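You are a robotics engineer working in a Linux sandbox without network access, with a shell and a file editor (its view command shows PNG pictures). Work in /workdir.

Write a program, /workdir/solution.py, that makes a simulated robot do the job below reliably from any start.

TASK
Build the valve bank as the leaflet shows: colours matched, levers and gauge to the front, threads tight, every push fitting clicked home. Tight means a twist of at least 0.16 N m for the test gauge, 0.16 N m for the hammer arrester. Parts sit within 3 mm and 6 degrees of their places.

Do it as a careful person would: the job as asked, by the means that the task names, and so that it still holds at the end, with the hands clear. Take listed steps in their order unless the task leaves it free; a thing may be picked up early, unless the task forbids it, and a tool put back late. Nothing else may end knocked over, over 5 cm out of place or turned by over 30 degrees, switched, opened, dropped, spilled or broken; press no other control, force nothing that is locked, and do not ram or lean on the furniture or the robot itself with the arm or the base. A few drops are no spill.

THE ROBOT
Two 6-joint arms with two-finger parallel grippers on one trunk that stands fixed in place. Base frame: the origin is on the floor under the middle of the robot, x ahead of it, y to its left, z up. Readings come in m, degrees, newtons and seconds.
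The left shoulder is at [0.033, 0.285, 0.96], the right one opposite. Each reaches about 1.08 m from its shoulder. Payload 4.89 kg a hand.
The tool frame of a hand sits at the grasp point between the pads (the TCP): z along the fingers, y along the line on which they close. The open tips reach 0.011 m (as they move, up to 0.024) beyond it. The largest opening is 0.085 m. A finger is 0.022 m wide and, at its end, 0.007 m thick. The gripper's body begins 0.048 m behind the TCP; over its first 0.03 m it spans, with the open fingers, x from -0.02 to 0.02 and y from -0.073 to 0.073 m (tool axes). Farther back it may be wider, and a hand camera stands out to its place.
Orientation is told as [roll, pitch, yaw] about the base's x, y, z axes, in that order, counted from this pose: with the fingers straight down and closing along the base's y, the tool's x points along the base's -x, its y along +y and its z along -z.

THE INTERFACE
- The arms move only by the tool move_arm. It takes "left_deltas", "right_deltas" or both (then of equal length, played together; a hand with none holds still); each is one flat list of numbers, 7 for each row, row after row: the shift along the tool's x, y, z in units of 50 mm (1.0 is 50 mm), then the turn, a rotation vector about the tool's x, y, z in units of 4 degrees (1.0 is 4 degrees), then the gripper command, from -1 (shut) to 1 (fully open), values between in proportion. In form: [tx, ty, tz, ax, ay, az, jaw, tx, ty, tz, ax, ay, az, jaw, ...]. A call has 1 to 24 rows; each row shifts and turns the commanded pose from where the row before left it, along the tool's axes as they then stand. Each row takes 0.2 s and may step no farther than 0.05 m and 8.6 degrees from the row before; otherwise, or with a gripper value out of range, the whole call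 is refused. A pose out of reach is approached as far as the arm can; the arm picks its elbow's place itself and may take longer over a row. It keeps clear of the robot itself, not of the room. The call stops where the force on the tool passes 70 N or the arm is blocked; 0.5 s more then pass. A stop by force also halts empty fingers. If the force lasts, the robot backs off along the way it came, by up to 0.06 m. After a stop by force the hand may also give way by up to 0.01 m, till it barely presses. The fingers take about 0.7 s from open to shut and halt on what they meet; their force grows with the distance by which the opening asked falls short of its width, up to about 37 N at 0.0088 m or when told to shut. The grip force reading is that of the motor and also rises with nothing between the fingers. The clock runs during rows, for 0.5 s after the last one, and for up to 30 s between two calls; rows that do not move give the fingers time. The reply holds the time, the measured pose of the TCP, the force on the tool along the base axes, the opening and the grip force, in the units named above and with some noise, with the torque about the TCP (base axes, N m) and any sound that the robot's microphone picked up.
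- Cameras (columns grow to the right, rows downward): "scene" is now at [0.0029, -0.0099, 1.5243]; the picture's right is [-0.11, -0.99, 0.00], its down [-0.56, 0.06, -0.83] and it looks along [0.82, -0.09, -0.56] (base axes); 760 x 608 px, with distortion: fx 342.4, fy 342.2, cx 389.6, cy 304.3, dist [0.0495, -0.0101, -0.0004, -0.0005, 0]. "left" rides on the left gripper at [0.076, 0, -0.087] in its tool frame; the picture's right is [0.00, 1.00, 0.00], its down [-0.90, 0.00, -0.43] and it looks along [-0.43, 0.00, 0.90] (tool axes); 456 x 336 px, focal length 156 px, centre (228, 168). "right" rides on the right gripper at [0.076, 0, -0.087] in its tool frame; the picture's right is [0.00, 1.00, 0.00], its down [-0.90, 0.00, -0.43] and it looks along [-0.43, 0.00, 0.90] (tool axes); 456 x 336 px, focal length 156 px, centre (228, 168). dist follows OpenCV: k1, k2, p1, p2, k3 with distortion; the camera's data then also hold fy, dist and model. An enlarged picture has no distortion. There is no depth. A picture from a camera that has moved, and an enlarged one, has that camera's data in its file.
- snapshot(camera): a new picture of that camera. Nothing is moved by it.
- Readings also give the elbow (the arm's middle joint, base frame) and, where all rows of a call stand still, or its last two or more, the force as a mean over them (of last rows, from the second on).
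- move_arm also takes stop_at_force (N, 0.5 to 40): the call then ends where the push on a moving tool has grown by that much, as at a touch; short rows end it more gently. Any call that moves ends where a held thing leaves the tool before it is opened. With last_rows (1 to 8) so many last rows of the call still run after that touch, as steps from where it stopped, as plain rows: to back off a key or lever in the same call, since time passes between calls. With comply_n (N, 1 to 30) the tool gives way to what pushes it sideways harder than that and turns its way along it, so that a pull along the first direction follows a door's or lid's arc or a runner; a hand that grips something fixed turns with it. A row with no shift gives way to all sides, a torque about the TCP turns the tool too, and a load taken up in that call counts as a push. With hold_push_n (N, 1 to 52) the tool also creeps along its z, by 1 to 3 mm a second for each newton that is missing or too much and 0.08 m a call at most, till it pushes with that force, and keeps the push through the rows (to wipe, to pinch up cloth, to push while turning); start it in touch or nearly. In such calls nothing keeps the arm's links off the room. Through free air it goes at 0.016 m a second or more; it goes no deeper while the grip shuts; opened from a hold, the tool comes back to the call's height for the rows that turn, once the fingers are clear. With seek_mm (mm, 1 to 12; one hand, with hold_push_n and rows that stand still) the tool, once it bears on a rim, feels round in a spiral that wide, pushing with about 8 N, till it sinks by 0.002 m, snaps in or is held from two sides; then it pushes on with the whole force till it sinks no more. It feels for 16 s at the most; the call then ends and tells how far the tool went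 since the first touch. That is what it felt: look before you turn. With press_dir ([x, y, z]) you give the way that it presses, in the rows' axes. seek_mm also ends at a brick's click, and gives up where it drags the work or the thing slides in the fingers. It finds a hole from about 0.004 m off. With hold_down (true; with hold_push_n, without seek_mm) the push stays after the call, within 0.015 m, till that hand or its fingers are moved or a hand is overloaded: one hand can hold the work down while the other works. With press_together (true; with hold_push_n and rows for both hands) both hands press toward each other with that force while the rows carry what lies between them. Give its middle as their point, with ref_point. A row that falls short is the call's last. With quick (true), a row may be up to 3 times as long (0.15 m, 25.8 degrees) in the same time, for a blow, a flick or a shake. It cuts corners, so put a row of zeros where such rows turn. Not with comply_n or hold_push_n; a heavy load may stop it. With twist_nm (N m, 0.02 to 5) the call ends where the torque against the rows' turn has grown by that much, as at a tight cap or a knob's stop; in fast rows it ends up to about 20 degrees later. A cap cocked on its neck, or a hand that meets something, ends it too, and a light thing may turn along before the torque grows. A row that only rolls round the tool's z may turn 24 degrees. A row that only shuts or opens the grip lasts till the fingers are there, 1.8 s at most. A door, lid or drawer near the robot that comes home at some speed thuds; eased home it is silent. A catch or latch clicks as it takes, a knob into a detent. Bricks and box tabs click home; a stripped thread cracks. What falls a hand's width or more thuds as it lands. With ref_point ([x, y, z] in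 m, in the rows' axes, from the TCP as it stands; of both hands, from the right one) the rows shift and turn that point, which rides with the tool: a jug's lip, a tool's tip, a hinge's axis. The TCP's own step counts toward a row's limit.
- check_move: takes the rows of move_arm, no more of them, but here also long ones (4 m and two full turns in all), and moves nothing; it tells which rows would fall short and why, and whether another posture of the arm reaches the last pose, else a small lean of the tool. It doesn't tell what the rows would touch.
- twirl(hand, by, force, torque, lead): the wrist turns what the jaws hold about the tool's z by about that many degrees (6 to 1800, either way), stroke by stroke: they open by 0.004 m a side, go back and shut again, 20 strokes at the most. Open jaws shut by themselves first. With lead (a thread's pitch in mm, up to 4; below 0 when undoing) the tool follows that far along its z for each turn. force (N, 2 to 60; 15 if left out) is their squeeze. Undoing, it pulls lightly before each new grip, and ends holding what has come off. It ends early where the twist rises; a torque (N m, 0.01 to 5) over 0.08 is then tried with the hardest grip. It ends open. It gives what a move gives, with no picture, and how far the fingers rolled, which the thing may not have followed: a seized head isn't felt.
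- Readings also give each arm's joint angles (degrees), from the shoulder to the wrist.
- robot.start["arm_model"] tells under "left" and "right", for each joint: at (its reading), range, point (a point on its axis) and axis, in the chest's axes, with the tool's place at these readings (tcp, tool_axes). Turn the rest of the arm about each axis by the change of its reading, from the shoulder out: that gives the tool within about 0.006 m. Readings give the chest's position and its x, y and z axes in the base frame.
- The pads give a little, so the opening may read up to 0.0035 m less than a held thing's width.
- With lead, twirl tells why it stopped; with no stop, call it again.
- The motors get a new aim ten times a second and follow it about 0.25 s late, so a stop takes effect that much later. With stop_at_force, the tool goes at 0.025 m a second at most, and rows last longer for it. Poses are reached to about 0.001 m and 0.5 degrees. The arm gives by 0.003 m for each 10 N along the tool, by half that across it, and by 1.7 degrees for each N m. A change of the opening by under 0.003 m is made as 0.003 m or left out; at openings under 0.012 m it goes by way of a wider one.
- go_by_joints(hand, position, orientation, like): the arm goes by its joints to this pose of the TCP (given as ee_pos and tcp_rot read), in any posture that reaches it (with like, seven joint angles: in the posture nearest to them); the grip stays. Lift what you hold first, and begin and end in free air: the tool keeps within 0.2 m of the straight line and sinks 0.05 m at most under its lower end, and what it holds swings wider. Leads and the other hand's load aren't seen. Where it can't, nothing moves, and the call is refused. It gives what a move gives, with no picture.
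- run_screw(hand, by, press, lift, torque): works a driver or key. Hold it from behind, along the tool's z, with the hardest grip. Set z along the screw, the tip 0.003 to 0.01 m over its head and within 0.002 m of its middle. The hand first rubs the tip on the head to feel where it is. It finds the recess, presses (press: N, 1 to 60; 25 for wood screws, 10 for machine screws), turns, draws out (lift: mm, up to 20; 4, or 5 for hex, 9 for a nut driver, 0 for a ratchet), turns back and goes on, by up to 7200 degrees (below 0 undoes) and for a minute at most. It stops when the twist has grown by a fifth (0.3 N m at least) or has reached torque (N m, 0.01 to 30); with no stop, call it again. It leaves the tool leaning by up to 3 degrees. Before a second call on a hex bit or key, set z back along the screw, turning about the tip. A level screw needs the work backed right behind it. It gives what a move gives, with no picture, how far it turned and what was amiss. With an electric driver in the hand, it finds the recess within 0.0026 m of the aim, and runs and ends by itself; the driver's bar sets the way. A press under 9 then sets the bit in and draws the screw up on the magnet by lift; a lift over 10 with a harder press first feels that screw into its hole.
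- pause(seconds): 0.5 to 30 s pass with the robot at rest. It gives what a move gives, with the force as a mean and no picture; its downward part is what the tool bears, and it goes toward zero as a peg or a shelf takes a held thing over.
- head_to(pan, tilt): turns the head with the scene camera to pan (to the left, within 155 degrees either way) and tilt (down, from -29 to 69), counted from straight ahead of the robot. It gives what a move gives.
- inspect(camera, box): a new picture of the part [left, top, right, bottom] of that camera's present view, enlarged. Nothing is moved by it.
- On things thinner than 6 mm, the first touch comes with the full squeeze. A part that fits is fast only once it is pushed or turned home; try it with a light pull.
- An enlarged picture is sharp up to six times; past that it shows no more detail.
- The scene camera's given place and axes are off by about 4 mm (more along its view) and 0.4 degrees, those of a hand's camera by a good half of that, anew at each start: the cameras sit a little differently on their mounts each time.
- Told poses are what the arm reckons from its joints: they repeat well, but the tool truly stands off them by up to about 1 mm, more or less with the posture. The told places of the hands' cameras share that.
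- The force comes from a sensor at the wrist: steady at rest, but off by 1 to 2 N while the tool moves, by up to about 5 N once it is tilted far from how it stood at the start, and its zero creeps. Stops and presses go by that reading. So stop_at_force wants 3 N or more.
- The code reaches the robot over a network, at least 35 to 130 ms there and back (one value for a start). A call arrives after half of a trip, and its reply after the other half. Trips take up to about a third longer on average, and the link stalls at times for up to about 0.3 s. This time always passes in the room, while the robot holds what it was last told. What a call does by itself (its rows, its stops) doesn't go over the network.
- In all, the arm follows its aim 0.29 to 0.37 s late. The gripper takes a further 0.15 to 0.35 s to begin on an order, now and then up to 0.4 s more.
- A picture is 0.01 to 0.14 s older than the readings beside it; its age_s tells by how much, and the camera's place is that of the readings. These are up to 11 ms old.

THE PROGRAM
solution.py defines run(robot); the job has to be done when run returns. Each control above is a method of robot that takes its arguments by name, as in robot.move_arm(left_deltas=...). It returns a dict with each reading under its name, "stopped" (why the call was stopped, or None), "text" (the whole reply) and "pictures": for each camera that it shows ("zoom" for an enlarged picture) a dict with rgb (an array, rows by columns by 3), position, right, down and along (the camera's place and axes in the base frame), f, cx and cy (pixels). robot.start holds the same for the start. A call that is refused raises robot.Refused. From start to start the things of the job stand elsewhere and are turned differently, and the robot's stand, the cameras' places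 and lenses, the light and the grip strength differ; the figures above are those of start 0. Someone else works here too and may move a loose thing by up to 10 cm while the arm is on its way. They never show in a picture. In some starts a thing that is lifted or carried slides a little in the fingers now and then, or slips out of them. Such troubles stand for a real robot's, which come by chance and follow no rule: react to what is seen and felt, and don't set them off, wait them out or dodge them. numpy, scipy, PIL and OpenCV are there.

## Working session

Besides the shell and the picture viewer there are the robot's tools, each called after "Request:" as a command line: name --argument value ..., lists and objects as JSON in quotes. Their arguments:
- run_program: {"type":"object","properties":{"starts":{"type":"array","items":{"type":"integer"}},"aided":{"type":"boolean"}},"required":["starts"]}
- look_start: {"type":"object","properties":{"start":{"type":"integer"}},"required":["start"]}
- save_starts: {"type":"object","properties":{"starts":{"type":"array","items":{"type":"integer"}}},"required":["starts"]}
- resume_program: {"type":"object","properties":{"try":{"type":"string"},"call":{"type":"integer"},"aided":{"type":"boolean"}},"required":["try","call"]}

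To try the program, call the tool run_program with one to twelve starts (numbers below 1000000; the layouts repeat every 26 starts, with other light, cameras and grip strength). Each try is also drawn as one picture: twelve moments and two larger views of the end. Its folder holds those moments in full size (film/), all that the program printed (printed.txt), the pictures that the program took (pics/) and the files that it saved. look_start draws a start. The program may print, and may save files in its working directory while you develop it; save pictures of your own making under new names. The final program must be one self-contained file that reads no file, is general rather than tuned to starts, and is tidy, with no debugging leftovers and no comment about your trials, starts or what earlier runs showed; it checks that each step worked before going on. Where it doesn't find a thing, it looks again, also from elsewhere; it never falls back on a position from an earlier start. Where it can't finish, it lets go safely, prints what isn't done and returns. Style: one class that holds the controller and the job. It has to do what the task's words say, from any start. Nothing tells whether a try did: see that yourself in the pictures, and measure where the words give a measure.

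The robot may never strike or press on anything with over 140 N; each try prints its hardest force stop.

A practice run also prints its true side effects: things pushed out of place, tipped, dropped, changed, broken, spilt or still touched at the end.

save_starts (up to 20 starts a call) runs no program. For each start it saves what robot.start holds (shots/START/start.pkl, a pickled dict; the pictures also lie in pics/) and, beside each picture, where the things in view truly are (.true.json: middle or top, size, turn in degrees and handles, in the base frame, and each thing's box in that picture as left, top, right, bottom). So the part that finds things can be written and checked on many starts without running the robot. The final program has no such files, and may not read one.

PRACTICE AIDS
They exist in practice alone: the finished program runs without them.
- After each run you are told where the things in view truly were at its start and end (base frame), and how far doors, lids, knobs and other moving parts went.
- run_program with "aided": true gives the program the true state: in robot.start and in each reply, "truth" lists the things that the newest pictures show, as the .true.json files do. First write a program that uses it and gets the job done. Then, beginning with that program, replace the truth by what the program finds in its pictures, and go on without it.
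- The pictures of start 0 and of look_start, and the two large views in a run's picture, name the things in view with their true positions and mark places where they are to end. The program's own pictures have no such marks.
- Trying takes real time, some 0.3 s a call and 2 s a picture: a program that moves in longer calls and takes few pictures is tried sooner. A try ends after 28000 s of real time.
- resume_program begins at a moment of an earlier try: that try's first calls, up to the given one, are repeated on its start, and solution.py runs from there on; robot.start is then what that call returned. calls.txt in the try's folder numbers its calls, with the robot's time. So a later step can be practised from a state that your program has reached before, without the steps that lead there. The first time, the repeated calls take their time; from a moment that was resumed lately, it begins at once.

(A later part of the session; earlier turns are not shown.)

```bash
cd /workdir/dev; ls; wc -l p*.py; cat build.sh; ls /workdir/runs | tail -15
```

```text
base0.py
build.sh
crude.py
e1.py
ed.py
lg.sh
lib.py
mont.py
p1_geom.py
p2_arm.py
p3_see.py
p4_parts.py
p5_find.py
p6_plan.py
p7_robot.py
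p8_dev.py
py
shapefit.py
sheet.py
show.py
st1.py
t1.py
t10.py
t11.py
t11b.py
t12.py
t13.py
t14.py
t15.py
t16.py
t17.py
t18.py
t19.py
t2.py
t20.py
t21.py
t22.py
t23.py
t24.py
t25.py
t25b.py
t26.py
t27.py
t28.py
t29.py
t2b.py
t3.py
t4.py
t5.py
t6.py
t7.py
t8.py
t9.py
u1.py
u10.py
u11.py
u12.py
u2.py
u3.py
u4.py
u5.py
u6.py
u7.py
u8.py
u9.py
x1.txt
x2.txt
x3.txt
x4.txt
x5.txt
xp.py
   198 p1_geom.py
   106 p2_arm.py
   169 p3_see.py
    96 p4_parts.py
   321 p5_find.py
   355 p6_plan.py
   626 p7_robot.py
   309 p8_dev.py
  2180 total
#!/bin/bash
# usage: build.sh [final] ["extra python line" ...]
cd /workdir/dev
if [ "$1" = final ]; then cat p1_geom.py p2_arm.py p3_see.py p4_parts.py p5_find.py p6_plan.py p7_robot.py > ../solution.py
else cat p1_geom.py p2_arm.py p3_see.py p4_parts.py p5_find.py p6_plan.py p7_robot.py p8_dev.py > ../solution.py; for l in "$@"; do echo "$l" >> ../solution.py; done; fi
python3 -m py_compile ../solution.py && wc -l ../solution.py
032_start128
033_start125
034_start128
035_start156
035_start157
035_start158
035_start159
035_start160
035_start162
035_start163
035_start164
035_start165
035_start166
035_start167
035_start168
```

```bash
cd /workdir/dev; cat p3*.py
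```

```text
# ---------------------------------------------------------------- pictures and edges

def joined(pictures):
    """One picture out of enlargements that were taken from the same place."""
    f = pictures[0]["f"]
    scales = [f / p["f"] for p in pictures]
    corners = np.array([[-p["cx"] * s, -p["cy"] * s] for p, s in zip(pictures, scales)])
    low = corners.min(0)
    size = (corners.max(0) - low + pictures[0]["rgb"].shape[1::-1]).astype(int)
    rgb = np.full((size[1], size[0], 3), np.median(pictures[0]["rgb"], axis=(0, 1)), np.uint8)
    for p, s, corner in zip(pictures, scales, corners):
        warp = np.column_stack([s * np.eye(2), corner - low + (s - 1) / 2])
        cv2.warpAffine(p["rgb"], warp, tuple(size), rgb, cv2.INTER_LINEAR, cv2.BORDER_TRANSPARENT)
    return {**pictures[0], "rgb": rgb, "cx": -low[0], "cy": -low[1]}


def told_pose(picture):
    axes = Rotation.from_matrix(np.column_stack([picture[key] for key in ("right", "down", "along")]))
    return frame(picture["position"], axes.as_matrix())


def make_view(picture, camera):
    """A picture made ready for measuring. The camera holds its mount's correction and the table's grey."""
    tone = np.log(cv2.GaussianBlur(picture["rgb"].astype(np.float32), (0, 0), 0.8) + 10)
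    if camera.grey is None:
        camera.grey = np.median(tone, axis=(0, 1))
    return Record(camera=camera, told=told_pose(picture), f=picture["f"], tone=tone,
                  centre=np.array([picture["cx"], picture["cy"]]) - 0.5, size=np.array(tone.shape[1::-1]),
                  blind=np.zeros(tone.shape[:2], np.uint8), paints={})


def eye_of(view):
    return view.told @ view.camera.mount


def project(view, points):
    local = carry(inverse(eye_of(view)), points)
    return view.centre + view.f * local[..., :2] / np.maximum(local[..., 2:], 0.01)


def tones_at(view, points):
    """The tones of a view at those of some points that it shows."""
    spots = project(view, points).round().astype(int)
    u, v = spots[((spots >= 0) & (spots < view.size)).all(1)].T
    return view.tone[v, u][view.blind[v, u] == 0]


def on_level(view, pixel, height):
    """Where the ray through a pixel meets a level plane."""
    eye = eye_of(view)
    ray = eye[:3, :3] @ [*((pixel - view.centre) / view.f), 1]
    return eye[:3, 3] + ray * (np.asarray(height)[..., None] - eye[2, 3]) / min(ray[2], -0.05)


def shade(mask, view, solids, pose, margin=1):
    """Fill in a mask where placed solids show."""
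    eye = eye_of(view)
    for s in solids:
        corners = carry(pose, s.corners)
        corners = corners[(corners - eye[:3, 3]) @ eye[:3, 2] > 0.02]
        if len(corners) > 2:
            hull = cv2.convexHull(np.clip(project(view, corners), -8000, 8000).round().astype(np.int32))
            cv2.fillConvexPoly(mask, hull, 1)
            cv2.polylines(mask, [hull], True, 1, 2 * margin + 1)


def nearest_edges(view, spots, normals, reach):
    """For each spot the offset (pixels) along its normal to the likeliest edge, and that edge's contrast."""
    steps = np.arange(-np.ceil(reach) - 1, np.ceil(reach) + 1.01, 0.5)
    profile = 0
    for aside in (-1.5, 0, 1.5):
        grid = (spots + aside * normals[:, ::-1] * [-1, 1])[:, None] + steps[:, None] * normals[:, None]
        profile = profile + cv2.remap(view.tone, grid.astype(np.float32), None, cv2.INTER_LINEAR,
                                      borderMode=cv2.BORDER_REPLICATE) / 3
    profile = np.exp(profile / 2)
    change = 2 * (profile[:, 2:] - profile[:, :-2]) / np.exp(view.camera.grey / 2)
    light = change.mean(2, keepdims=True)
    contrast = np.sqrt(light[..., 0] ** 2 + 2 * ((change - light) ** 2).sum(2))
    before, here, after = contrast[:, :-2], contrast[:, 1:-1], contrast[:, 2:]
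    peaks, steps = np.where((here >= after) & (here > before), here, 0), steps[2:-2]
    best = np.arange(len(spots)), (np.sqrt(peaks) * np.exp(-(steps / reach) ** 2)).argmax(1)
    bend = np.minimum(before - 2 * here + after, -1e-9)[best]
    return steps[best[1]] + np.clip(0.25 * (before - after)[best] / bend, -0.5, 0.5), peaks[best]


def edge_terms(body, pose, view, reach, blockers=()):
    """How a placed shape's outline misses the edges of a view, looking as far as reach (m) from it."""
    eye = eye_of(view)
    spacing = max(1.5 * MM, body.half.max() / 50)
    points, edge = outline(body, carry(inverse(pose), eye[:3, 3]), spacing)
    points, tangents = carry(pose, points), unit(body.b - body.a)[edge] @ pose[:3, :3].T
    depth, spots = (points - eye[:3, 3]) @ eye[:3, 2], project(view, points)
    seen = (depth > 0.03) & ((spots > 3) & (spots < view.size - 4)).all(1)
    seen[seen] = view.blind[tuple(spots[seen, ::-1].round().astype(int).T)] == 0
    for thing in blockers:
        inward = inverse(thing.pose)
        seen[seen] = ~hides(thing.body, carry(inward, points[seen]), carry(inward, eye[:3, 3]))
    if seen.sum() < 8:
        return None
    points, tangents, depth, spots = points[seen], tangents[seen], depth[seen], spots[seen]
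    along = project(view, points + tangents * 1e-4) - spots
    normals = unit(along[:, ::-1] * [-1, 1])
    scale = view.f / depth
    pixels = max(1.6, reach * np.median(scale))
    miss, contrast = nearest_edges(view, spots, normals, pixels)
    length = np.minimum(np.linalg.norm(along, axis=1) / 1e-4 / scale, 1)
    slope = np.column_stack([normals, -((spots - view.centre) / view.f * normals).sum(1)]) * scale[:, None]
    support = np.clip((contrast - 0.012) / 0.04, 0, 1) * np.maximum(0, 1 - (miss / pixels) ** 2) ** 2
    return Record(points=points, slope=slope @ eye[:3, :3].T, miss=miss, support=support, length=length,
                  weight=support * length / 3, share=seen.mean())


def moved(pose, step, pivot):
    return frame(pivot) @ nudge(step) @ frame(-pivot) @ pose


def fit(body, pose, views, play, reaches=(3, 2, 1.3, 0.8, 0.6), blockers=()):
    """Move a shape till its outline lies on the views' edges. Play is how far it may be expected to move:
    mm along and degrees about the base's axes. Gives the pose and the share of the outline that is confirmed."""
    stiffness = 1 / np.square(np.multiply(play, [MM] * 3 + [np.radians(1)] * 3))
    total, confirmed = np.zeros(6), 0.0
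    for reach in reaches:
        pivot = carry(pose, body.middle)
        terms = [t for t in (edge_terms(body, pose, v, reach * MM, blockers) for v in views) if t]
        if not terms:
            return pose, 0.0
        rows = np.vstack([np.hstack([t.slope, np.cross(t.points - pivot, t.slope)]) for t in terms])
        weight, miss, length = (np.concatenate([getattr(t, k) for t in terms]) for k in ("weight", "miss", "length"))
        step = np.linalg.solve(rows.T * weight @ rows + np.diag(stiffness), rows.T @ (weight * miss) - stiffness * total)
        pose, total, confirmed = moved(pose, step, pivot), total + step, 3 * weight.sum() / length.sum()
    return pose, confirmed


def register(view, things, blockers):
    """Shift a view's camera till the outlines of some things lie on its edges. Gives that shift as a pose."""
    total = np.zeros(3)
    for reach in (2.5, 1.6, 1, 0.7, 0.6):
        terms = [edge_terms(t.body, t.pose, view, reach * MM, [b for b in things + blockers if b is not t]) for t in things]
        normal = np.eye(3) / MM ** 2 + sum(t.slope.T * t.weight @ t.slope for t in terms if t)
        step = np.linalg.solve(normal, -total / MM ** 2 - sum(t.slope.T @ (t.weight * t.miss) for t in terms if t))
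        view.told, total = frame(step) @ view.told, total + step
    return frame(total)


def calibrate(body, pose, views, reaches=(7, 5, 4, 3, 2, 1.5, 1, 0.8, 0.8)):
    """Fit a shape that stands on the table together with the mounts of the cameras that see it."""
    cameras = list({id(v.camera): v.camera for v in views}.values())
    plays = [[50, 50, 0.01, 0.002, 0.002, 5]] + [c.play for c in cameras]
    stiffness = 1 / np.square(np.multiply(plays, [MM] * 3 + [np.radians(1)] * 3)).ravel()
    for reach in reaches:
        total = np.concatenate([np.zeros(6)] + [[*c.mount[:3, 3], *np.radians(rotation_between(np.eye(4), c.mount))]
                                                for c in cameras])
        normal, pull, confirmed = np.diag(stiffness), -stiffness * total, []
        for view in views:
            t, eye = edge_terms(body, pose, view, reach * MM), eye_of(view)
            if t:
                rows, first = np.zeros((len(t.miss), len(total))), 6 + 6 * [c is view.camera for c in cameras].index(True)
                rows[:, :6] = np.hstack([t.slope, np.cross(t.points - pose[:3, 3], t.slope)])
                rows[:, first:first + 6] = -np.hstack([t.slope @ eye[:3, :3],
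                                                       np.cross(t.points - eye[:3, 3], t.slope) @ eye[:3, :3]])
                normal, pull = normal + rows.T * t.weight @ rows, pull + rows.T @ (t.weight * t.miss)
                confirmed.append(t.support.mean())
        steps = np.linalg.solve(normal, pull).reshape(-1, 6)
        pose = moved(pose, steps[0], pose[:3, 3])
        for camera, step in zip(cameras, steps[1:]):
            camera.mount = camera.mount @ nudge(step)
    return pose, confirmed
```

```bash
cd /workdir/dev; cat p7_robot.py | sed -n 1,330p
```

```text
# ---------------------------------------------------------------- the robot and its job

PARTS = [seat.name for step in leaflet_steps(np.eye(4)) for seat in step]
CAMERA_PLAY = {"scene": [4, 4, 6, 0.4, 0.4, 0.4], **dict.fromkeys(HANDS, [2.5, 2.5, 3, 0.25, 0.25, 0.25])}
GIVE = 0.5 * MM  # how far the arm yields to a newton along the tool


class Trouble(Exception):
    """A step did not turn out as it should."""


class Slip(Trouble):
    """A part has slipped out of the fingers."""


class Defeat(Exception):
    """The job can't be finished."""


class ValveBank:
    """Drives the robot and builds the valve bank."""

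    def __init__(self, robot):
        self.robot, self.readings, self.snapped = robot, robot.start, False
        self.opening, self.held = dict.fromkeys(HANDS, FULL_OPENING), dict.fromkeys(HANDS)
        self.aim, self.rests = {hand: self.pose(hand) for hand in HANDS}, dict.fromkeys(HANDS, 1)
        self.cameras = {name: Record(mount=np.eye(4), grey=None, play=CAMERA_PLAY[name], wide=picture)
                        for name, picture in robot.start["pictures"].items()}
        for hand in HANDS:
            self.cameras[hand].place = inverse(self.pose(hand)) @ told_pose(self.cameras[hand].wide)
        self.site, self.steps, self.vain_searches, self.attempt = None, [], 0, None
        self.fixtures, self.loose, self.last_seen, self.shifted = [], [], {}, set()

    # -------- readings

    def pose(self, hand):
        axes = Rotation.from_euler("xyz", self.readings[f"{hand}_tcp_rot"], degrees=True).as_matrix()
        return frame(self.readings[f"{hand}_ee_pos"], axes @ DOWN)

    def force(self, hand):
        return np.array(self.readings.get(f"{hand}_mean force", self.readings[f"{hand}_force"]))

    def twist(self, hand):
        return self.readings[f"{hand}_moment"][2]

    def width(self, hand):
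        return self.readings[f"{hand}_gripper_width"]

    # -------- what is where

    def built(self):
        return [seat for step in self.steps for seat in step if seat.state != "empty"]

    def in_hand(self, hand):
        part = self.held[hand]
        return [placed(part.name, part.body, self.pose(hand) @ inverse(part.grasp.pose))] if part else []

    def standing(self, but=None):
        """Everything that stands on the table."""
        return [thing for thing in self.fixtures + self.built() + self.loose if thing is not but]

    def obstacles(self, hand, but=None):
        """Everything that a hand has to keep clear of."""
        partner = other(hand)
        arm = placed(partner, gripper(round(self.width(partner) / MM)), self.pose(partner))
        return self.standing(but) + [arm] + self.in_hand(partner)

    def missing(self):
        """The names of the parts whose whereabouts are unknown."""
        known = Counter(part.name for part in self.built() + self.loose + list(filter(None, self.held.values())))
        return list((Counter(PARTS) - known).elements())

    # -------- moving

    def call(self, control, **arguments):
        try:
            self.readings = getattr(self.robot, control)(**arguments)
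        except self.robot.Refused as refusal:
            raise Trouble(f"{control} was refused: {refusal}") from refusal
        self.snapped |= any(sound in str(self.readings.get("heard")) for sound in ("snap", "click"))

    def play(self, paths, **options):
        """Move each hand through its list of poses. Gives the reason if the move was stopped."""
        count, stopped = max(map(len, paths.values())), None
        for first in range(0, count, 24):
            rows, ends = {}, {}
            for hand, path in paths.items():
                poses = [self.aim[hand]] + (path + path[-1:] * (count - len(path)))[first:first + 24]
                jaw, ends[hand] = 2 * min(1, self.opening[hand] / FULL_OPENING) - 1, poses[-1]
                rows[f"{hand}_deltas"] = np.ravel([[*(inverse(a) @ b)[:3, 3] / 0.05, *rotation_between(a, b) / 4, jaw]
                                                   for a, b in zip(poses, poses[1:])]).tolist()
            self.call("move_arm", **rows, **options)
            self.aim.update(ends)
            stopped = self.readings["stopped"]
            for hand in paths if stopped or "hold_push_n" in options else ():
                self.aim[hand], self.rests[hand] = self.pose(hand), 0
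            if "left the tool" in str(stopped):
                self.call("pause", seconds=1.5)
            self.mind_grips()
            if stopped:
                break
        return stopped

    def mind_grips(self):
        for hand, part in self.held.items():
            if part and self.width(hand) < 5 * MM:
                self.last_seen[part.name] = middle_of(self.in_hand(hand)[0])
                self.held[hand] = None
                raise Slip(f"the {part.name} slipped out of the fingers")

    def reckon(self, hand):
        """A hand in free air comes to rest round about its aim, so each rest tells more of where that aim is."""
        self.rests[hand] = 1 if differ(self.aim[hand], self.pose(hand), 2.5 * MM, 1.5) else self.rests[hand] + 1
        self.aim[hand] = blend(self.aim[hand], self.pose(hand), max(0.3, 1 / self.rests[hand]))

    def glide(self, hand, goal, pace=0.02, **options):
        """Move a hand in a straight line. Gives the reason if the move was stopped."""
        return self.play({hand: line(self.aim[hand], goal, pace)}, **options)

    def settle(self, hand, goal, reach=0.02):
        """Bring a hand to a near pose, exactly so for the point that lies reach beyond its TCP."""
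        for _ in range(3):
            if self.play({hand: line(self.aim[hand], goal, 0.015) + [goal]}):
                raise Trouble(f"the {hand} hand was stopped near its goal")
            self.reckon(hand)
            if not differ(self.pose(hand) @ shift(z=reach), goal @ shift(z=reach), 0.9 * MM, 0.9):
                return

    def travel(self, hand, goal, opening=FULL_OPENING):
        """Move a hand to a far pose, round whatever is in the way. Empty fingers take this opening."""
        part = self.held[hand]
        if not part:
            self.opening[hand] = opening
        span = self.width(hand) if part else opening
        path = way_to(hand, self.aim[hand], goal, span, self.obstacles(hand), part)
        if path is None:
            raise Trouble(f"the {hand} hand has no clear way")
        if self.play({hand: path}):
            raise Trouble(f"the {hand} hand was stopped on its way")
        self.reckon(hand)

    def park(self, *hands):
        """Take hands out of the way of each other and of the head's view."""
        for hand in hands:
            goal = frame((0.45, 0.41 * SIDE[hand], 1.3), DOWN)
            if np.linalg.norm(self.pose(hand)[:3, 3] - goal[:3, 3]) > 0.03:
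                self.travel(hand, goal)

    def set_fingers(self, hand, opening):
        self.opening[hand] = opening
        self.play({hand: [self.aim[hand]]})

    def let_go(self, hand, opening, back):
        """Open the fingers and draw the hand back."""
        self.held[hand] = None
        self.set_fingers(hand, opening)
        if self.glide(hand, frame(back) @ self.aim[hand]):
            raise Trouble(f"the {hand} hand was stopped as it drew back")
        self.reckon(hand)

    # -------- looking

    def enlargement(self, name, spot, radius):
        """A picture of one camera that shows this far to either side of a spot."""
        wide = self.cameras[name].wide
        eye = self.pose(name) @ self.cameras[name].place if name in HANDS else told_pose(wide)
        x, y, z = carry(inverse(eye), spot)
        size = np.array(wide["rgb"].shape[1::-1])
        half = size / 2 * np.clip(2 * wide["f"] * radius / z / size[0], 1 / 6, 1)
        middle = np.clip([wide["cx"] + wide["f"] * x / z, wide["cy"] + wide["f"] * y / z], half, size - half)
        box = np.round([*middle - half, *middle + half]).astype(int).tolist()
        return self.robot.inspect(camera=name, box=box)["pictures"]["zoom"]

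    def glance(self, name, spot, radius):
        """A view round a spot, blind where the robot itself shows."""
        view = make_view(self.enlargement(name, spot, radius), self.cameras[name])
        for hand in HANDS:
            shade(view.blind, view, gripper(round(self.width(hand) / MM)).solids, self.pose(hand), 3)
        return view

    def overview(self, pan=0, tilt=42):
        """The head's view of the whole table, with both hands parked."""
        self.park(*HANDS)
        self.call("head_to", pan=pan, tilt=tilt)
        self.cameras["scene"].wide = self.robot.snapshot(camera="scene")["pictures"]["scene"]
        tiles = [self.enlargement("scene", (0.815, y, 0.76), 0.29) for y in (0.44, 0.09, -0.24, -0.56)]
        return make_view(joined(tiles), self.cameras["scene"])

    def worktop(self, spot=None, radius=9):
        """The corners of the patch of the table round a spot on which things may be."""
        middle = np.zeros(3) if spot is None else carry(inverse(self.site), spot)
        corners = [middle + radius * heading(a) for a in range(0, 360, 45)]
        return carry(self.site, np.clip(corners, (-0.19, -0.59, 0), (0.42, 0.59, 0)))

    def find_manifold(self):
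        """Find the manifold and, by it, how each camera sits on its mount. Gives the head's view."""
        ahead = np.array([(x, y, TABLE) for x in (0.6, 1.1) for y in (-0.6, 0.6)])
        for pan, tilt in ((0, 42), (8, 38), (-8, 46)):
            overview = self.overview(pan, tilt)
            rough = search("manifold", MANIFOLD, [overview], [], ahead)
            if rough and rough.trust > 0.5:
                break
        else:
            raise Trouble("the manifold was not found")
        views = []
        for roll, height in ((-110, 0.19), (0, 0.16), (110, 0.19)):
            goals = {h: rolled(h, carry(rough.pose, (-0.01, 0.15 * SIDE[h], height)), -Z, roll) for h in HANDS}
            if self.play({h: route(h, self.aim[h], goals[h]) + [goals[h]] * 2 for h in HANDS}):
                raise Trouble("the hands were stopped over the manifold")
            views += [self.glance(h, carry(rough.pose, (-0.01, 0.12 * SIDE[h], 0.03)), 0.18) for h in HANDS]
        guesses = [shift(x * MM, y * MM) @ rough.pose for x, y in itertools.product((-16, -8, 0, 8, 16), repeat=2)]
        pose = max((fit(MANIFOLD, g, views, [20, 20, 0.01, 0.01, 0.01, 3], (6, 4, 3)) for g in guesses), key=lambda f: f[1])[0]
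        pose, _ = calibrate(MANIFOLD, pose, views, (7, 6, 5, 4, 3, 2, 1.5))
        overview.camera.mount = inverse(overview.told) @ pose @ inverse(rough.pose) @ overview.told
        self.site, confirmed = calibrate(MANIFOLD, pose, [overview] + views, (3, 2, 2, 1.5, 1, 0.8))
        if np.median(confirmed) < 0.4:
            raise Trouble("the cameras don't agree on the manifold")
        bare = carry(self.site, [(x, y, 0) for x in (-0.16, -0.13, -0.1, -0.08, 0.09, 0.11) for y in np.arange(-0.45, 0.2, 0.01)])
        for camera in self.cameras.values():
            camera.grey = np.median(np.vstack([tones_at(v, bare) for v in [overview] + views if v.camera is camera]), axis=0)
        overview.paints = {}
        return overview

    def survey(self, view):
        """Note the boards and the leaflet, and add the missing parts that the head's view shows. Gives those parts."""
        before = {thing.name: thing for thing in self.fixtures}
        self.fixtures = [placed("manifold", MANIFOLD, self.site), placed("wall", WALL, self.site)]
        for name, body in (("rack", RACK), ("holder", HOLDER), ("leaflet", LEAFLET)):
            seen = find_fixture(name, body, view, self.fixtures + self.built(), self.worktop())
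            self.fixtures += filter(None, [seen or before.get(name)])
        found = find_parts(self.missing(), [view], self.standing(), self.worktop())
        self.loose += found
        return found

    def look_round(self, spot, radius):
        """Two views of a spot from either side, by the nearest hand that gets there, or None."""
        for hand in sorted(HANDS, key=lambda h: np.linalg.norm(shoulder(h) - spot)):
            poses, views = lookouts(hand, self.cameras[hand].place, spot, self.standing()), []
            if len(poses) == 2:
                with contextlib.suppress(Trouble):
                    self.park(other(hand))
                    for pose in poses[::1 if posture(hand, self.pose(hand)).roll < 0 else -1]:
                        self.travel(hand, pose)
                        views.append(self.glance(hand, spot, radius))
                    return views
        return None

    def examine(self, spot, radius=0.07):
        """Look closely at a patch of the table and take stock of the parts on it."""
        views = self.look_round(spot, radius + 0.025)
        if views is None:
            return

        def apart(part):
            return np.linalg.norm((middle_of(part) - spot)[:2])

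        expected = [part for part in self.loose if apart(part) < radius]
        self.loose = [part for part in self.loose if apart(part) >= radius]
        found = find_parts(self.missing(), views, self.standing(), self.worktop(spot, radius), expected, least=0.75)
        self.loose += found
        for part in expected:
            self.last_seen[part.name] = middle_of(part)
            free = all(gap(part.body, part.pose, t.body, t.pose) > -2 * MM for t in found)
            if apart(part) > radius / 2 and free and part.name in self.missing():
                self.loose.append(part)

    def find_missing(self, *names):
        """Search for those of some parts that are missing: with the head, and then patch by patch with the hands."""
        def wanted():
            return [name for name in self.missing() if name in names]

        for part in self.survey(self.overview()) if wanted() else ():
            self.examine(middle_of(part))
        spots = list(carry(self.site, [(x, y, 0.02) for x in (-0.1, 0.06, 0.22) for y in np.linspace(-0.5, 0.5, 7)]))
        rack = next((middle_of(t) for t in self.fixtures if t.name == "rack"), self.site[:3, 3])
        while spots and wanted():
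            likely = self.last_seen.get(wanted()[0], rack)
            spots.sort(key=lambda spot: np.linalg.norm(spot - likely))
            self.examine(spots.pop(0), 0.115)

    def locate(self, name):
        """A loose part of this name, freshly seen from close by. Parts of the same name take turns."""
        for _ in range(4):
            self.find_missing(name)
            known = next((part for part in self.loose if part.name == name), None)
            if known is None:
                self.vain_searches += 1
                break
            self.loose.sort(key=lambda part: part is known)
            self.examine(middle_of(known))
            for part in self.loose:
                if part.name == name and np.linalg.norm(middle_of(part) - middle_of(known)) < 0.035:
                    return part
        raise (Defeat if self.vain_searches > 2 else Trouble)(f"the {name} was not found")

    def look_at_held(self, hand, views, offset=np.eye(4)):
        """Measure how a part sits in the fingers. Tells whether it has stayed about where it was in them."""
        part, tool = self.held[hand], offset @ self.pose(hand)
        before, pads, fits = part.grasp.pose, tip_reach(self.width(hand)) - 0.01, []
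        for x, z, pitch in itertools.product((0, -4, 4, -8, 8), (0, -4, 4, 8), (0, -10, 10)):
            guess = tool @ shift(x * MM, 0, pads + z * MM) @ turn(Y, pitch) @ shift(z=-pads) @ inverse(before)
            pose, confirmed = fit(part.body, guess, views, [2, 2, 2, 3, 3, 3], (3, 2, 1.3, 0.8))
            fits.append((confirmed - 0.05 * any((x, z, pitch)), pose))
        pose, confirmed = refit(part.name, max(fits, key=lambda f: f[0])[1], views, [1, 1, 1, 1.5, 1.5, 1.5])
        if confirmed < 0.3:
            self.put_aside(hand)
            raise Trouble(f"the {part.name} could not be made out in the hand")
        part.grasp.pose = inverse(unspun(part.name, pose, tool @ inverse(before))) @ tool
        return not differ(before, part.grasp.pose, 3 * MM, 4)

    def line_up(self, view, unsure):
        """Make a view agree with the bank on where it is, leaving out some unsure parts. Gives the shift that this took."""
        return register(view, self.fixtures[:1] + [seat for seat in self.built() if all(seat is not part for part in unsure)], unsure)

    def look_at_bank(self, hand, spot, but=None):
        """Views of a spot on the bank by a hand and by the head, both lined up with the bank.
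        Also gives the shift from where the hand is told to be to where it stands against the bank."""
        views = [self.glance(hand, spot, 0.08), self.glance("scene", spot, 0.1)]
        shifts = [self.line_up(view, self.in_hand(hand) + [but] * bool(but)) for view in views]
        return views, shifts[0]

    # -------- taking, passing on and laying down

    def take(self, hand, part, grasp, goal):
        """Go in from the standoff and shut the fingers on a part."""
        self.settle(hand, goal @ shift(z=-STANDOFF + 0.01))
        self.glide(hand, goal, stop_at_force=5)
        if (inverse(goal) @ self.pose(hand))[2, 3] < -2 * MM:
```

```bash
cd /workdir/dev; cat p7_robot.py | sed -n 330,640p
```

```text
        if (inverse(goal) @ self.pose(hand))[2, 3] < -2 * MM:
            self.glide(hand, goal @ shift(z=-STANDOFF))
            raise Trouble(f"the fingers met something at the {part.name}")
        opening = self.opening[hand]
        self.set_fingers(hand, 0)
        if abs(self.width(hand) - grasp.width) > 4 * MM:
            self.let_go(hand, opening, -STANDOFF * goal[:3, 2])
            raise Trouble(f"the fingers did not shut properly on the {part.name}")
        self.held[hand] = Record(name=part.name, body=part.body, grasp=Record(pose=grasp.pose, width=grasp.width, cost=0))

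    def pick(self, stance, part):
        hand, self.attempt = stance.hand, stance.grasp
        self.park(other(hand))
        self.travel(hand, stance.tool @ shift(z=-STANDOFF), stance.opening)
        view = self.glance(hand, middle_of(part), 0.06)
        part.pose, confirmed = fit(part.body, part.pose, [view], [2, 2, 0.4, 0.5, 0.5, 2], blockers=self.standing(part))
        if confirmed < 0.4:
            raise Trouble(f"the {part.name} is no longer where it was")
        self.take(hand, part, stance.grasp, part.pose @ stance.twin @ stance.grasp.pose)
        self.loose = [thing for thing in self.loose if thing is not part]
        if self.glide(hand, shift(z=STANDOFF) @ self.aim[hand], 0.01):
            raise Trouble(f"the {part.name} did not come up freely")

    def hand_over(self, link):
        """Pass the held part to the hand and grasp of a link."""
        taker, giver, place = link.hand, link.before.hand, link.meeting.place
        part, self.attempt = self.held[giver], link.grasp
        self.park(taker)
        self.travel(giver, place.tool)
        self.travel(taker, place.taker @ shift(z=-STANDOFF), link.grasp.width + 0.014)
        if self.look_at_held(giver, [self.glance(hand, middle_of(self.in_hand(giver)[0]), 0.06) for hand in HANDS]):
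            self.take(taker, part, link.grasp, self.in_hand(giver)[0].pose @ link.meeting.twin @ link.grasp.pose)
            self.let_go(giver, part.grasp.width + 0.014, -0.06 * self.pose(giver)[:3, 2])

    def put_aside(self, hand):
        """Lay the held part down on a free spot in front of the manifold."""
        part = self.held[hand]
        options = set_downs(hand, part, self.site, self.standing())
        stance = easiest(options, self.standing())
        if stance is None:
            stance = Record(tool=rolled(hand, carry(self.site, (-0.12, 0, 0.07)), -Z, 0), opening=FULL_OPENING, back=Z)
        self.park(other(hand))
        self.travel(hand, shift(z=HOVER) @ stance.tool)
        self.glide(hand, shift(z=-0.05) @ stance.tool, stop_at_force=4)
        self.loose += self.in_hand(hand)
        self.let_go(hand, stance.opening, STANDOFF * stance.back)

    def move_aside(self, part):
        """Take a part from where it is to a free spot, if it can be picked up. Tells whether it could."""
        stance = easiest(picks_of(part), self.standing(part))
        if stance:
            self.pick(stance, part)
            self.put_aside(stance.hand)
        return stance is not None

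    def clear_spot(self, spot):
        """Look at a spot and move aside the part that is there. Tells whether one was moved."""
        self.examine(spot)
        return any(self.move_aside(part) for part in self.loose if np.linalg.norm(middle_of(part) - spot) < 0.02)

    def fetch(self, seat):
        """Pick a part up for a seat, or else make that possible by moving it or what is in the way."""
        part = self.locate(seat.name)
        links = links_of(plan_chain(picks_of(part), seat, self.site[:3, 3], self.standing(part)))
        roundabout = len(links) > 1 and part.pose[2, 2] > 0.9 and seat.joint == "push" and id(seat) not in self.shifted
        if links and not roundabout:
            return self.pick(links[0].pick, part)
        self.shifted.add(id(seat))
        if not self.move_aside(part) and not any(map(self.clear_spot, hindrances(part, self.fixtures + self.built(), self.loose))):
            raise Trouble(f"the {seat.name} can't be picked up")

    # -------- fitting

    def offer(self, stance, seat):
        """Bring the held part over its seat and line it up by sight. Gives the tool's pose with the
        part home, or None if the part has slid so far in the fingers that this stance won't do."""
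        hand, part = stance.hand, self.held[stance.hand]
        part.grasp.pose = stance.twin @ part.grasp.pose
        self.park(other(hand))
        self.travel(hand, shift(z=seat.travel + HOVER) @ stance.tool)
        views, offset = self.look_at_bank(hand, carry(seat.pose, (seat.travel + HOVER + 0.01) * Z))
        if not self.look_at_held(hand, views, offset):
            return None
        aside = min(seat.misses // 2, 1.3) * MM * heading(137 * seat.misses)  # after misses it feels round about
        home = inverse(offset) @ frame(aside) @ seat.pose @ part.grasp.pose
        self.settle(hand, shift(z=seat.travel + 2.5 * MM) @ home, -part.grasp.pose[2, 3] / home[2, 2])
        return home

    def mount(self, stance, seat):
        """Put the held part into its seat."""
        hand, seat.fast = stance.hand, False
        try:
            home = self.offer(stance, seat)
            if home is None:
                return
            rest, self.snapped = self.force(hand), False
            self.glide(hand, shift(z=-2 * MM) @ home, 0.004, stop_at_force=4)
        except Slip:
            if np.hypot(*(self.last_seen[seat.name] - seat.pose[:3, 3])[:2]) < 0.02:  # it may have dropped into its seat
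                seat.state = "set"
            raise
        if self.pose(hand)[2, 3] - home[2, 3] > seat.travel - 3 * MM:
            seat.misses += 1
            self.glide(hand, shift(z=seat.travel + HOVER) @ home)
            raise Trouble(f"the {seat.name} landed on the rim of its seat")
        seat.state = "set"
        try:
            if seat.joint == "screw":
                self.screw_in(hand, seat, home)
            else:
                self.push_in(hand, home, rest, 45 if seat.clicks else 8)
                seat.fast = self.snapped or not seat.clicks
        finally:
            self.let_go(hand, stance.opening, (seat.travel + HOVER) * Z)

    def push_in(self, hand, home, rest, limit):
        """Push down in small steps, yielding sideways, till something snaps, the fingers slide or the force
        is at its limit. Gives the force that was reached."""
        for _ in range(24):
            load, left = self.force(hand) - rest, self.pose(hand)[2, 3] - home[2, 3]
            if self.snapped and left < 2 * MM or left < -3 * MM or load[2] > limit:
                break
            self.play({hand: [frame([*load[:2] * GIVE / 4, -2.4 * MM]) @ self.aim[hand]]})
        self.glide(hand, shift(z=max(0, load[2] - 2) * GIVE) @ self.aim[hand])
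        return load[2]

    def screw_in(self, hand, seat, home):
        """Turn a part in by half turns till the twist rises, then in small steps till it is tight."""
        start = aimed([*seat.pose[:2, 3], home[2, 3] + 2 * MM], -Z, home[:3, 0])
        rest, turned, tightening = self.twist(hand), 0, 0
        for _ in range(70):
            if turned > (188 if tightening else 90):
                part, self.held[hand] = self.held[hand], None
                self.set_fingers(hand, 2 * part.body.half[1] + 0.022)
                self.play({hand: [self.aim[hand] @ turn(Z, -a) for a in np.linspace(20, 180, 9)]})
                turned = turned - 180 if tightening else 0
                self.settle(hand, wound(seat, start, turned))
                self.set_fingers(hand, 0)
                self.held[hand] = part
            if tightening:
                before = self.twist(hand) - rest
                self.play({hand: [wound(seat, self.aim[hand], 2 if before < 0.25 else 1)]})
                tightening += 1
                if self.twist(hand) - rest > (before + 0.14 if 0.14 < before < 0.46 else 0.6) or tightening > 40:
                    break
            else:
                stroke = [wound(seat, self.aim[hand], a) for a in np.linspace(0, 180, 23)[1:]]
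                tightening = int(bool(self.play({hand: stroke}, hold_push_n=4, twist_nm=0.12)))
            turned = (rotation_between(start, self.pose(hand))[2] + 45) % 360 - 45
        seat.fast = self.twist(hand) - rest > 0.2

    def press(self, seat):
        """Push a part home from above with the fingertips."""
        top, opening = seat.body.corners[:, 2].max(), 0.012 if kind_of(seat.name) == "valve" else 0
        grasps = [Record(pose=grasp_at(top, azimuth, tilt, tip_reach(opening)), width=opening)
                  for azimuth in range(0, 360, 30) for tilt in spread(0, 8, 16)]
        options = [s for hand in HANDS for grasp in grasps for s in stances(hand, grasp, seat, "push")]
        for stance in options:
            stance.cost += angle(stance.tool[:3, 2], -Z) / 4
        stance = easiest(options, self.standing(seat))
        if stance is None:
            raise Trouble(f"no hand can press on the {seat.name}")
        hand = stance.hand
        self.park(other(hand))
        self.travel(hand, shift(z=seat.travel + 0.01) @ stance.tool, opening)
        self.settle(hand, shift(z=seat.travel) @ stance.tool)
        rest, self.snapped = self.force(hand), False
        self.glide(hand, shift(z=-4 * MM) @ stance.tool, 0.004, stop_at_force=4)
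        seat.fast = self.push_in(hand, stance.tool, rest, 55) > 55 or self.snapped
        self.let_go(hand, opening, STANDOFF * Z)
        self.set_fingers(hand, FULL_OPENING)

    def set_right(self, seat, pose):
        """Take hold again of a part that sits in this pose, to screw it tight or to bring it upright and its front to the front."""
        seen, purpose = Record(**{**vars(seat), "pose": pose}), "screw" if seat.joint == "screw" else "pick"
        options = [s for hand in HANDS for grasp in grasps_of(kind_of(seat.name)) for s in stances(hand, grasp, seen, purpose)]
        for stance in options:
            stance.cost += stance.grasp.cost
        stance = easiest(options, self.standing(seat))
        seat.corrections += 1
        if stance is None:
            raise Trouble(f"no hand can take hold of the {seat.name}")
        hand = stance.hand
        self.park(other(hand))
        self.travel(hand, stance.tool @ shift(z=-STANDOFF), stance.opening)
        told = inverse(self.look_at_bank(hand, middle_of(seat), seat)[1])
        self.take(hand, seat, stance.grasp, told @ stance.tool)
        try:
            if seat.joint == "screw":
                self.screw_in(hand, seat, told @ stance.tool)
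            else:
                self.glide(hand, told @ shift(z=pose[2, 3] - seat.pose[2, 3]) @ seat.pose @ inverse(pose) @ stance.tool)
        finally:
            self.let_go(hand, stance.opening, -STANDOFF * self.pose(hand)[:3, 2])

    def check(self, seat):
        """See whether a part sits home in its seat, from more sides if in doubt, and set it right if it doesn't."""
        hand = min(HANDS, key=lambda h: np.linalg.norm(self.pose(h)[:3, 3] - seat.pose[:3, 3]))
        views = self.look_at_bank(hand, middle_of(seat), seat)[0]
        pose = seated_pose(seat, views, self.standing(seat))
        if pose is None or is_proud(seat, pose) or is_askew(seat, pose):
            for view in self.look_round(middle_of(seat), 0.08) or ():
                self.line_up(view, [seat])
                views.append(view)
            pose = seated_pose(seat, views, self.standing(seat))
        if pose is None:
            seat.state, self.last_seen[seat.name] = "empty", middle_of(seat)
            raise Trouble(f"the {seat.name} is not on its seat")
        if seat.clicks and (not seat.fast or is_proud(seat, pose)):
            self.press(seat)
        elif not seat.fast or seat.clicks and is_askew(seat, pose) and seat.corrections < 3:
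            self.set_right(seat, pose)
        elif differ(seat.pose, pose, 2.8 * MM, 5.5):
            raise Trouble(f"the {seat.name} sits askew")
        else:
            seat.state = "done"

    # -------- the job

    def prepare(self):
        """Find all parts, and bring forward the small ones that would be hard to get at once the bank stands before them."""
        bank = self.fixtures + [seat for step in self.steps[:-1] for seat in step]
        for _ in range(4):
            try:
                self.withdraw()
                self.find_missing(*PARTS)
                spots = [middle_of(part) for part in self.loose if part.name in ("cover", "stop")
                         and getattr(easiest(picks_of(part), bank), "cost", np.inf) > 2.5]
                if not spots:
                    return
                for spot in spots:
                    self.clear_spot(spot)
            except Trouble as trouble:
                print(f"Trying again, as {trouble}.")

    def advance(self, seat):
        """Do the next thing that brings a seat nearer to being filled."""
        hand = next((h for h in HANDS if self.held[h]), None)
        if seat.state == "set":
            return self.check(seat)
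        if hand is None:
            return self.fetch(seat)
        holding = Record(hand=hand, grasp=self.held[hand].grasp, cost=0)
        wanted = self.held[hand].name == seat.name
        links = links_of(plan_chain([holding], seat, self.site[:3, 3], self.standing())) if wanted else []
        if not links:
            self.put_aside(hand)
        elif len(links) > 1:
            self.hand_over(links[1])
        else:
            self.mount(links[0].stance, seat)

    def complete(self, step):
        """Fill the seats of a step, beginning with parts that stand upright. A seat that gives trouble waits its turn."""
        upright = {part.name for part in self.loose if part.pose[2, 2] > 0.9}
        queue = sorted(step, key=lambda seat: seat.name not in upright)
        for _ in range(20 + 10 * len(step)):
            queue = [seat for seat in queue if seat.state != "done"]
            if not queue:
                return
            try:
                self.attempt = None
                self.advance(queue[0])
            except Trouble as trouble:
                print(f"Trying again, as {trouble}.")
                queue[0].failed_grasps += filter(None, [self.attempt])
                if queue[0].state == "empty" and not any(self.held.values()):
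                    queue.append(queue.pop(0))
        raise Trouble(f"the {queue[0].name} could not be fitted")

    def build(self):
        try:
            overview = self.find_manifold()
            self.steps = leaflet_steps(self.site)
            self.survey(overview)
            self.prepare()
            for step in self.steps:
                self.complete(step)
        except (Trouble, Defeat) as trouble:
            print(f"Giving up, as {trouble}.")
        self.withdraw()
        undone = [seat.name for step in self.steps for seat in step if seat.state != "done"] if self.steps else PARTS
        print(f"Not done: {', '.join(undone)}." if undone else "The valve bank is built.")

    def withdraw(self):
        """Lay down whatever is still held and take the hands away."""
        for hand in HANDS:
            try:
                if self.held[hand]:
                    self.put_aside(hand)
                self.park(hand)
            except Trouble as trouble:
                print(f"The {hand} hand could not withdraw, as {trouble}.")


def run(robot):
    ValveBank(robot).build()
```

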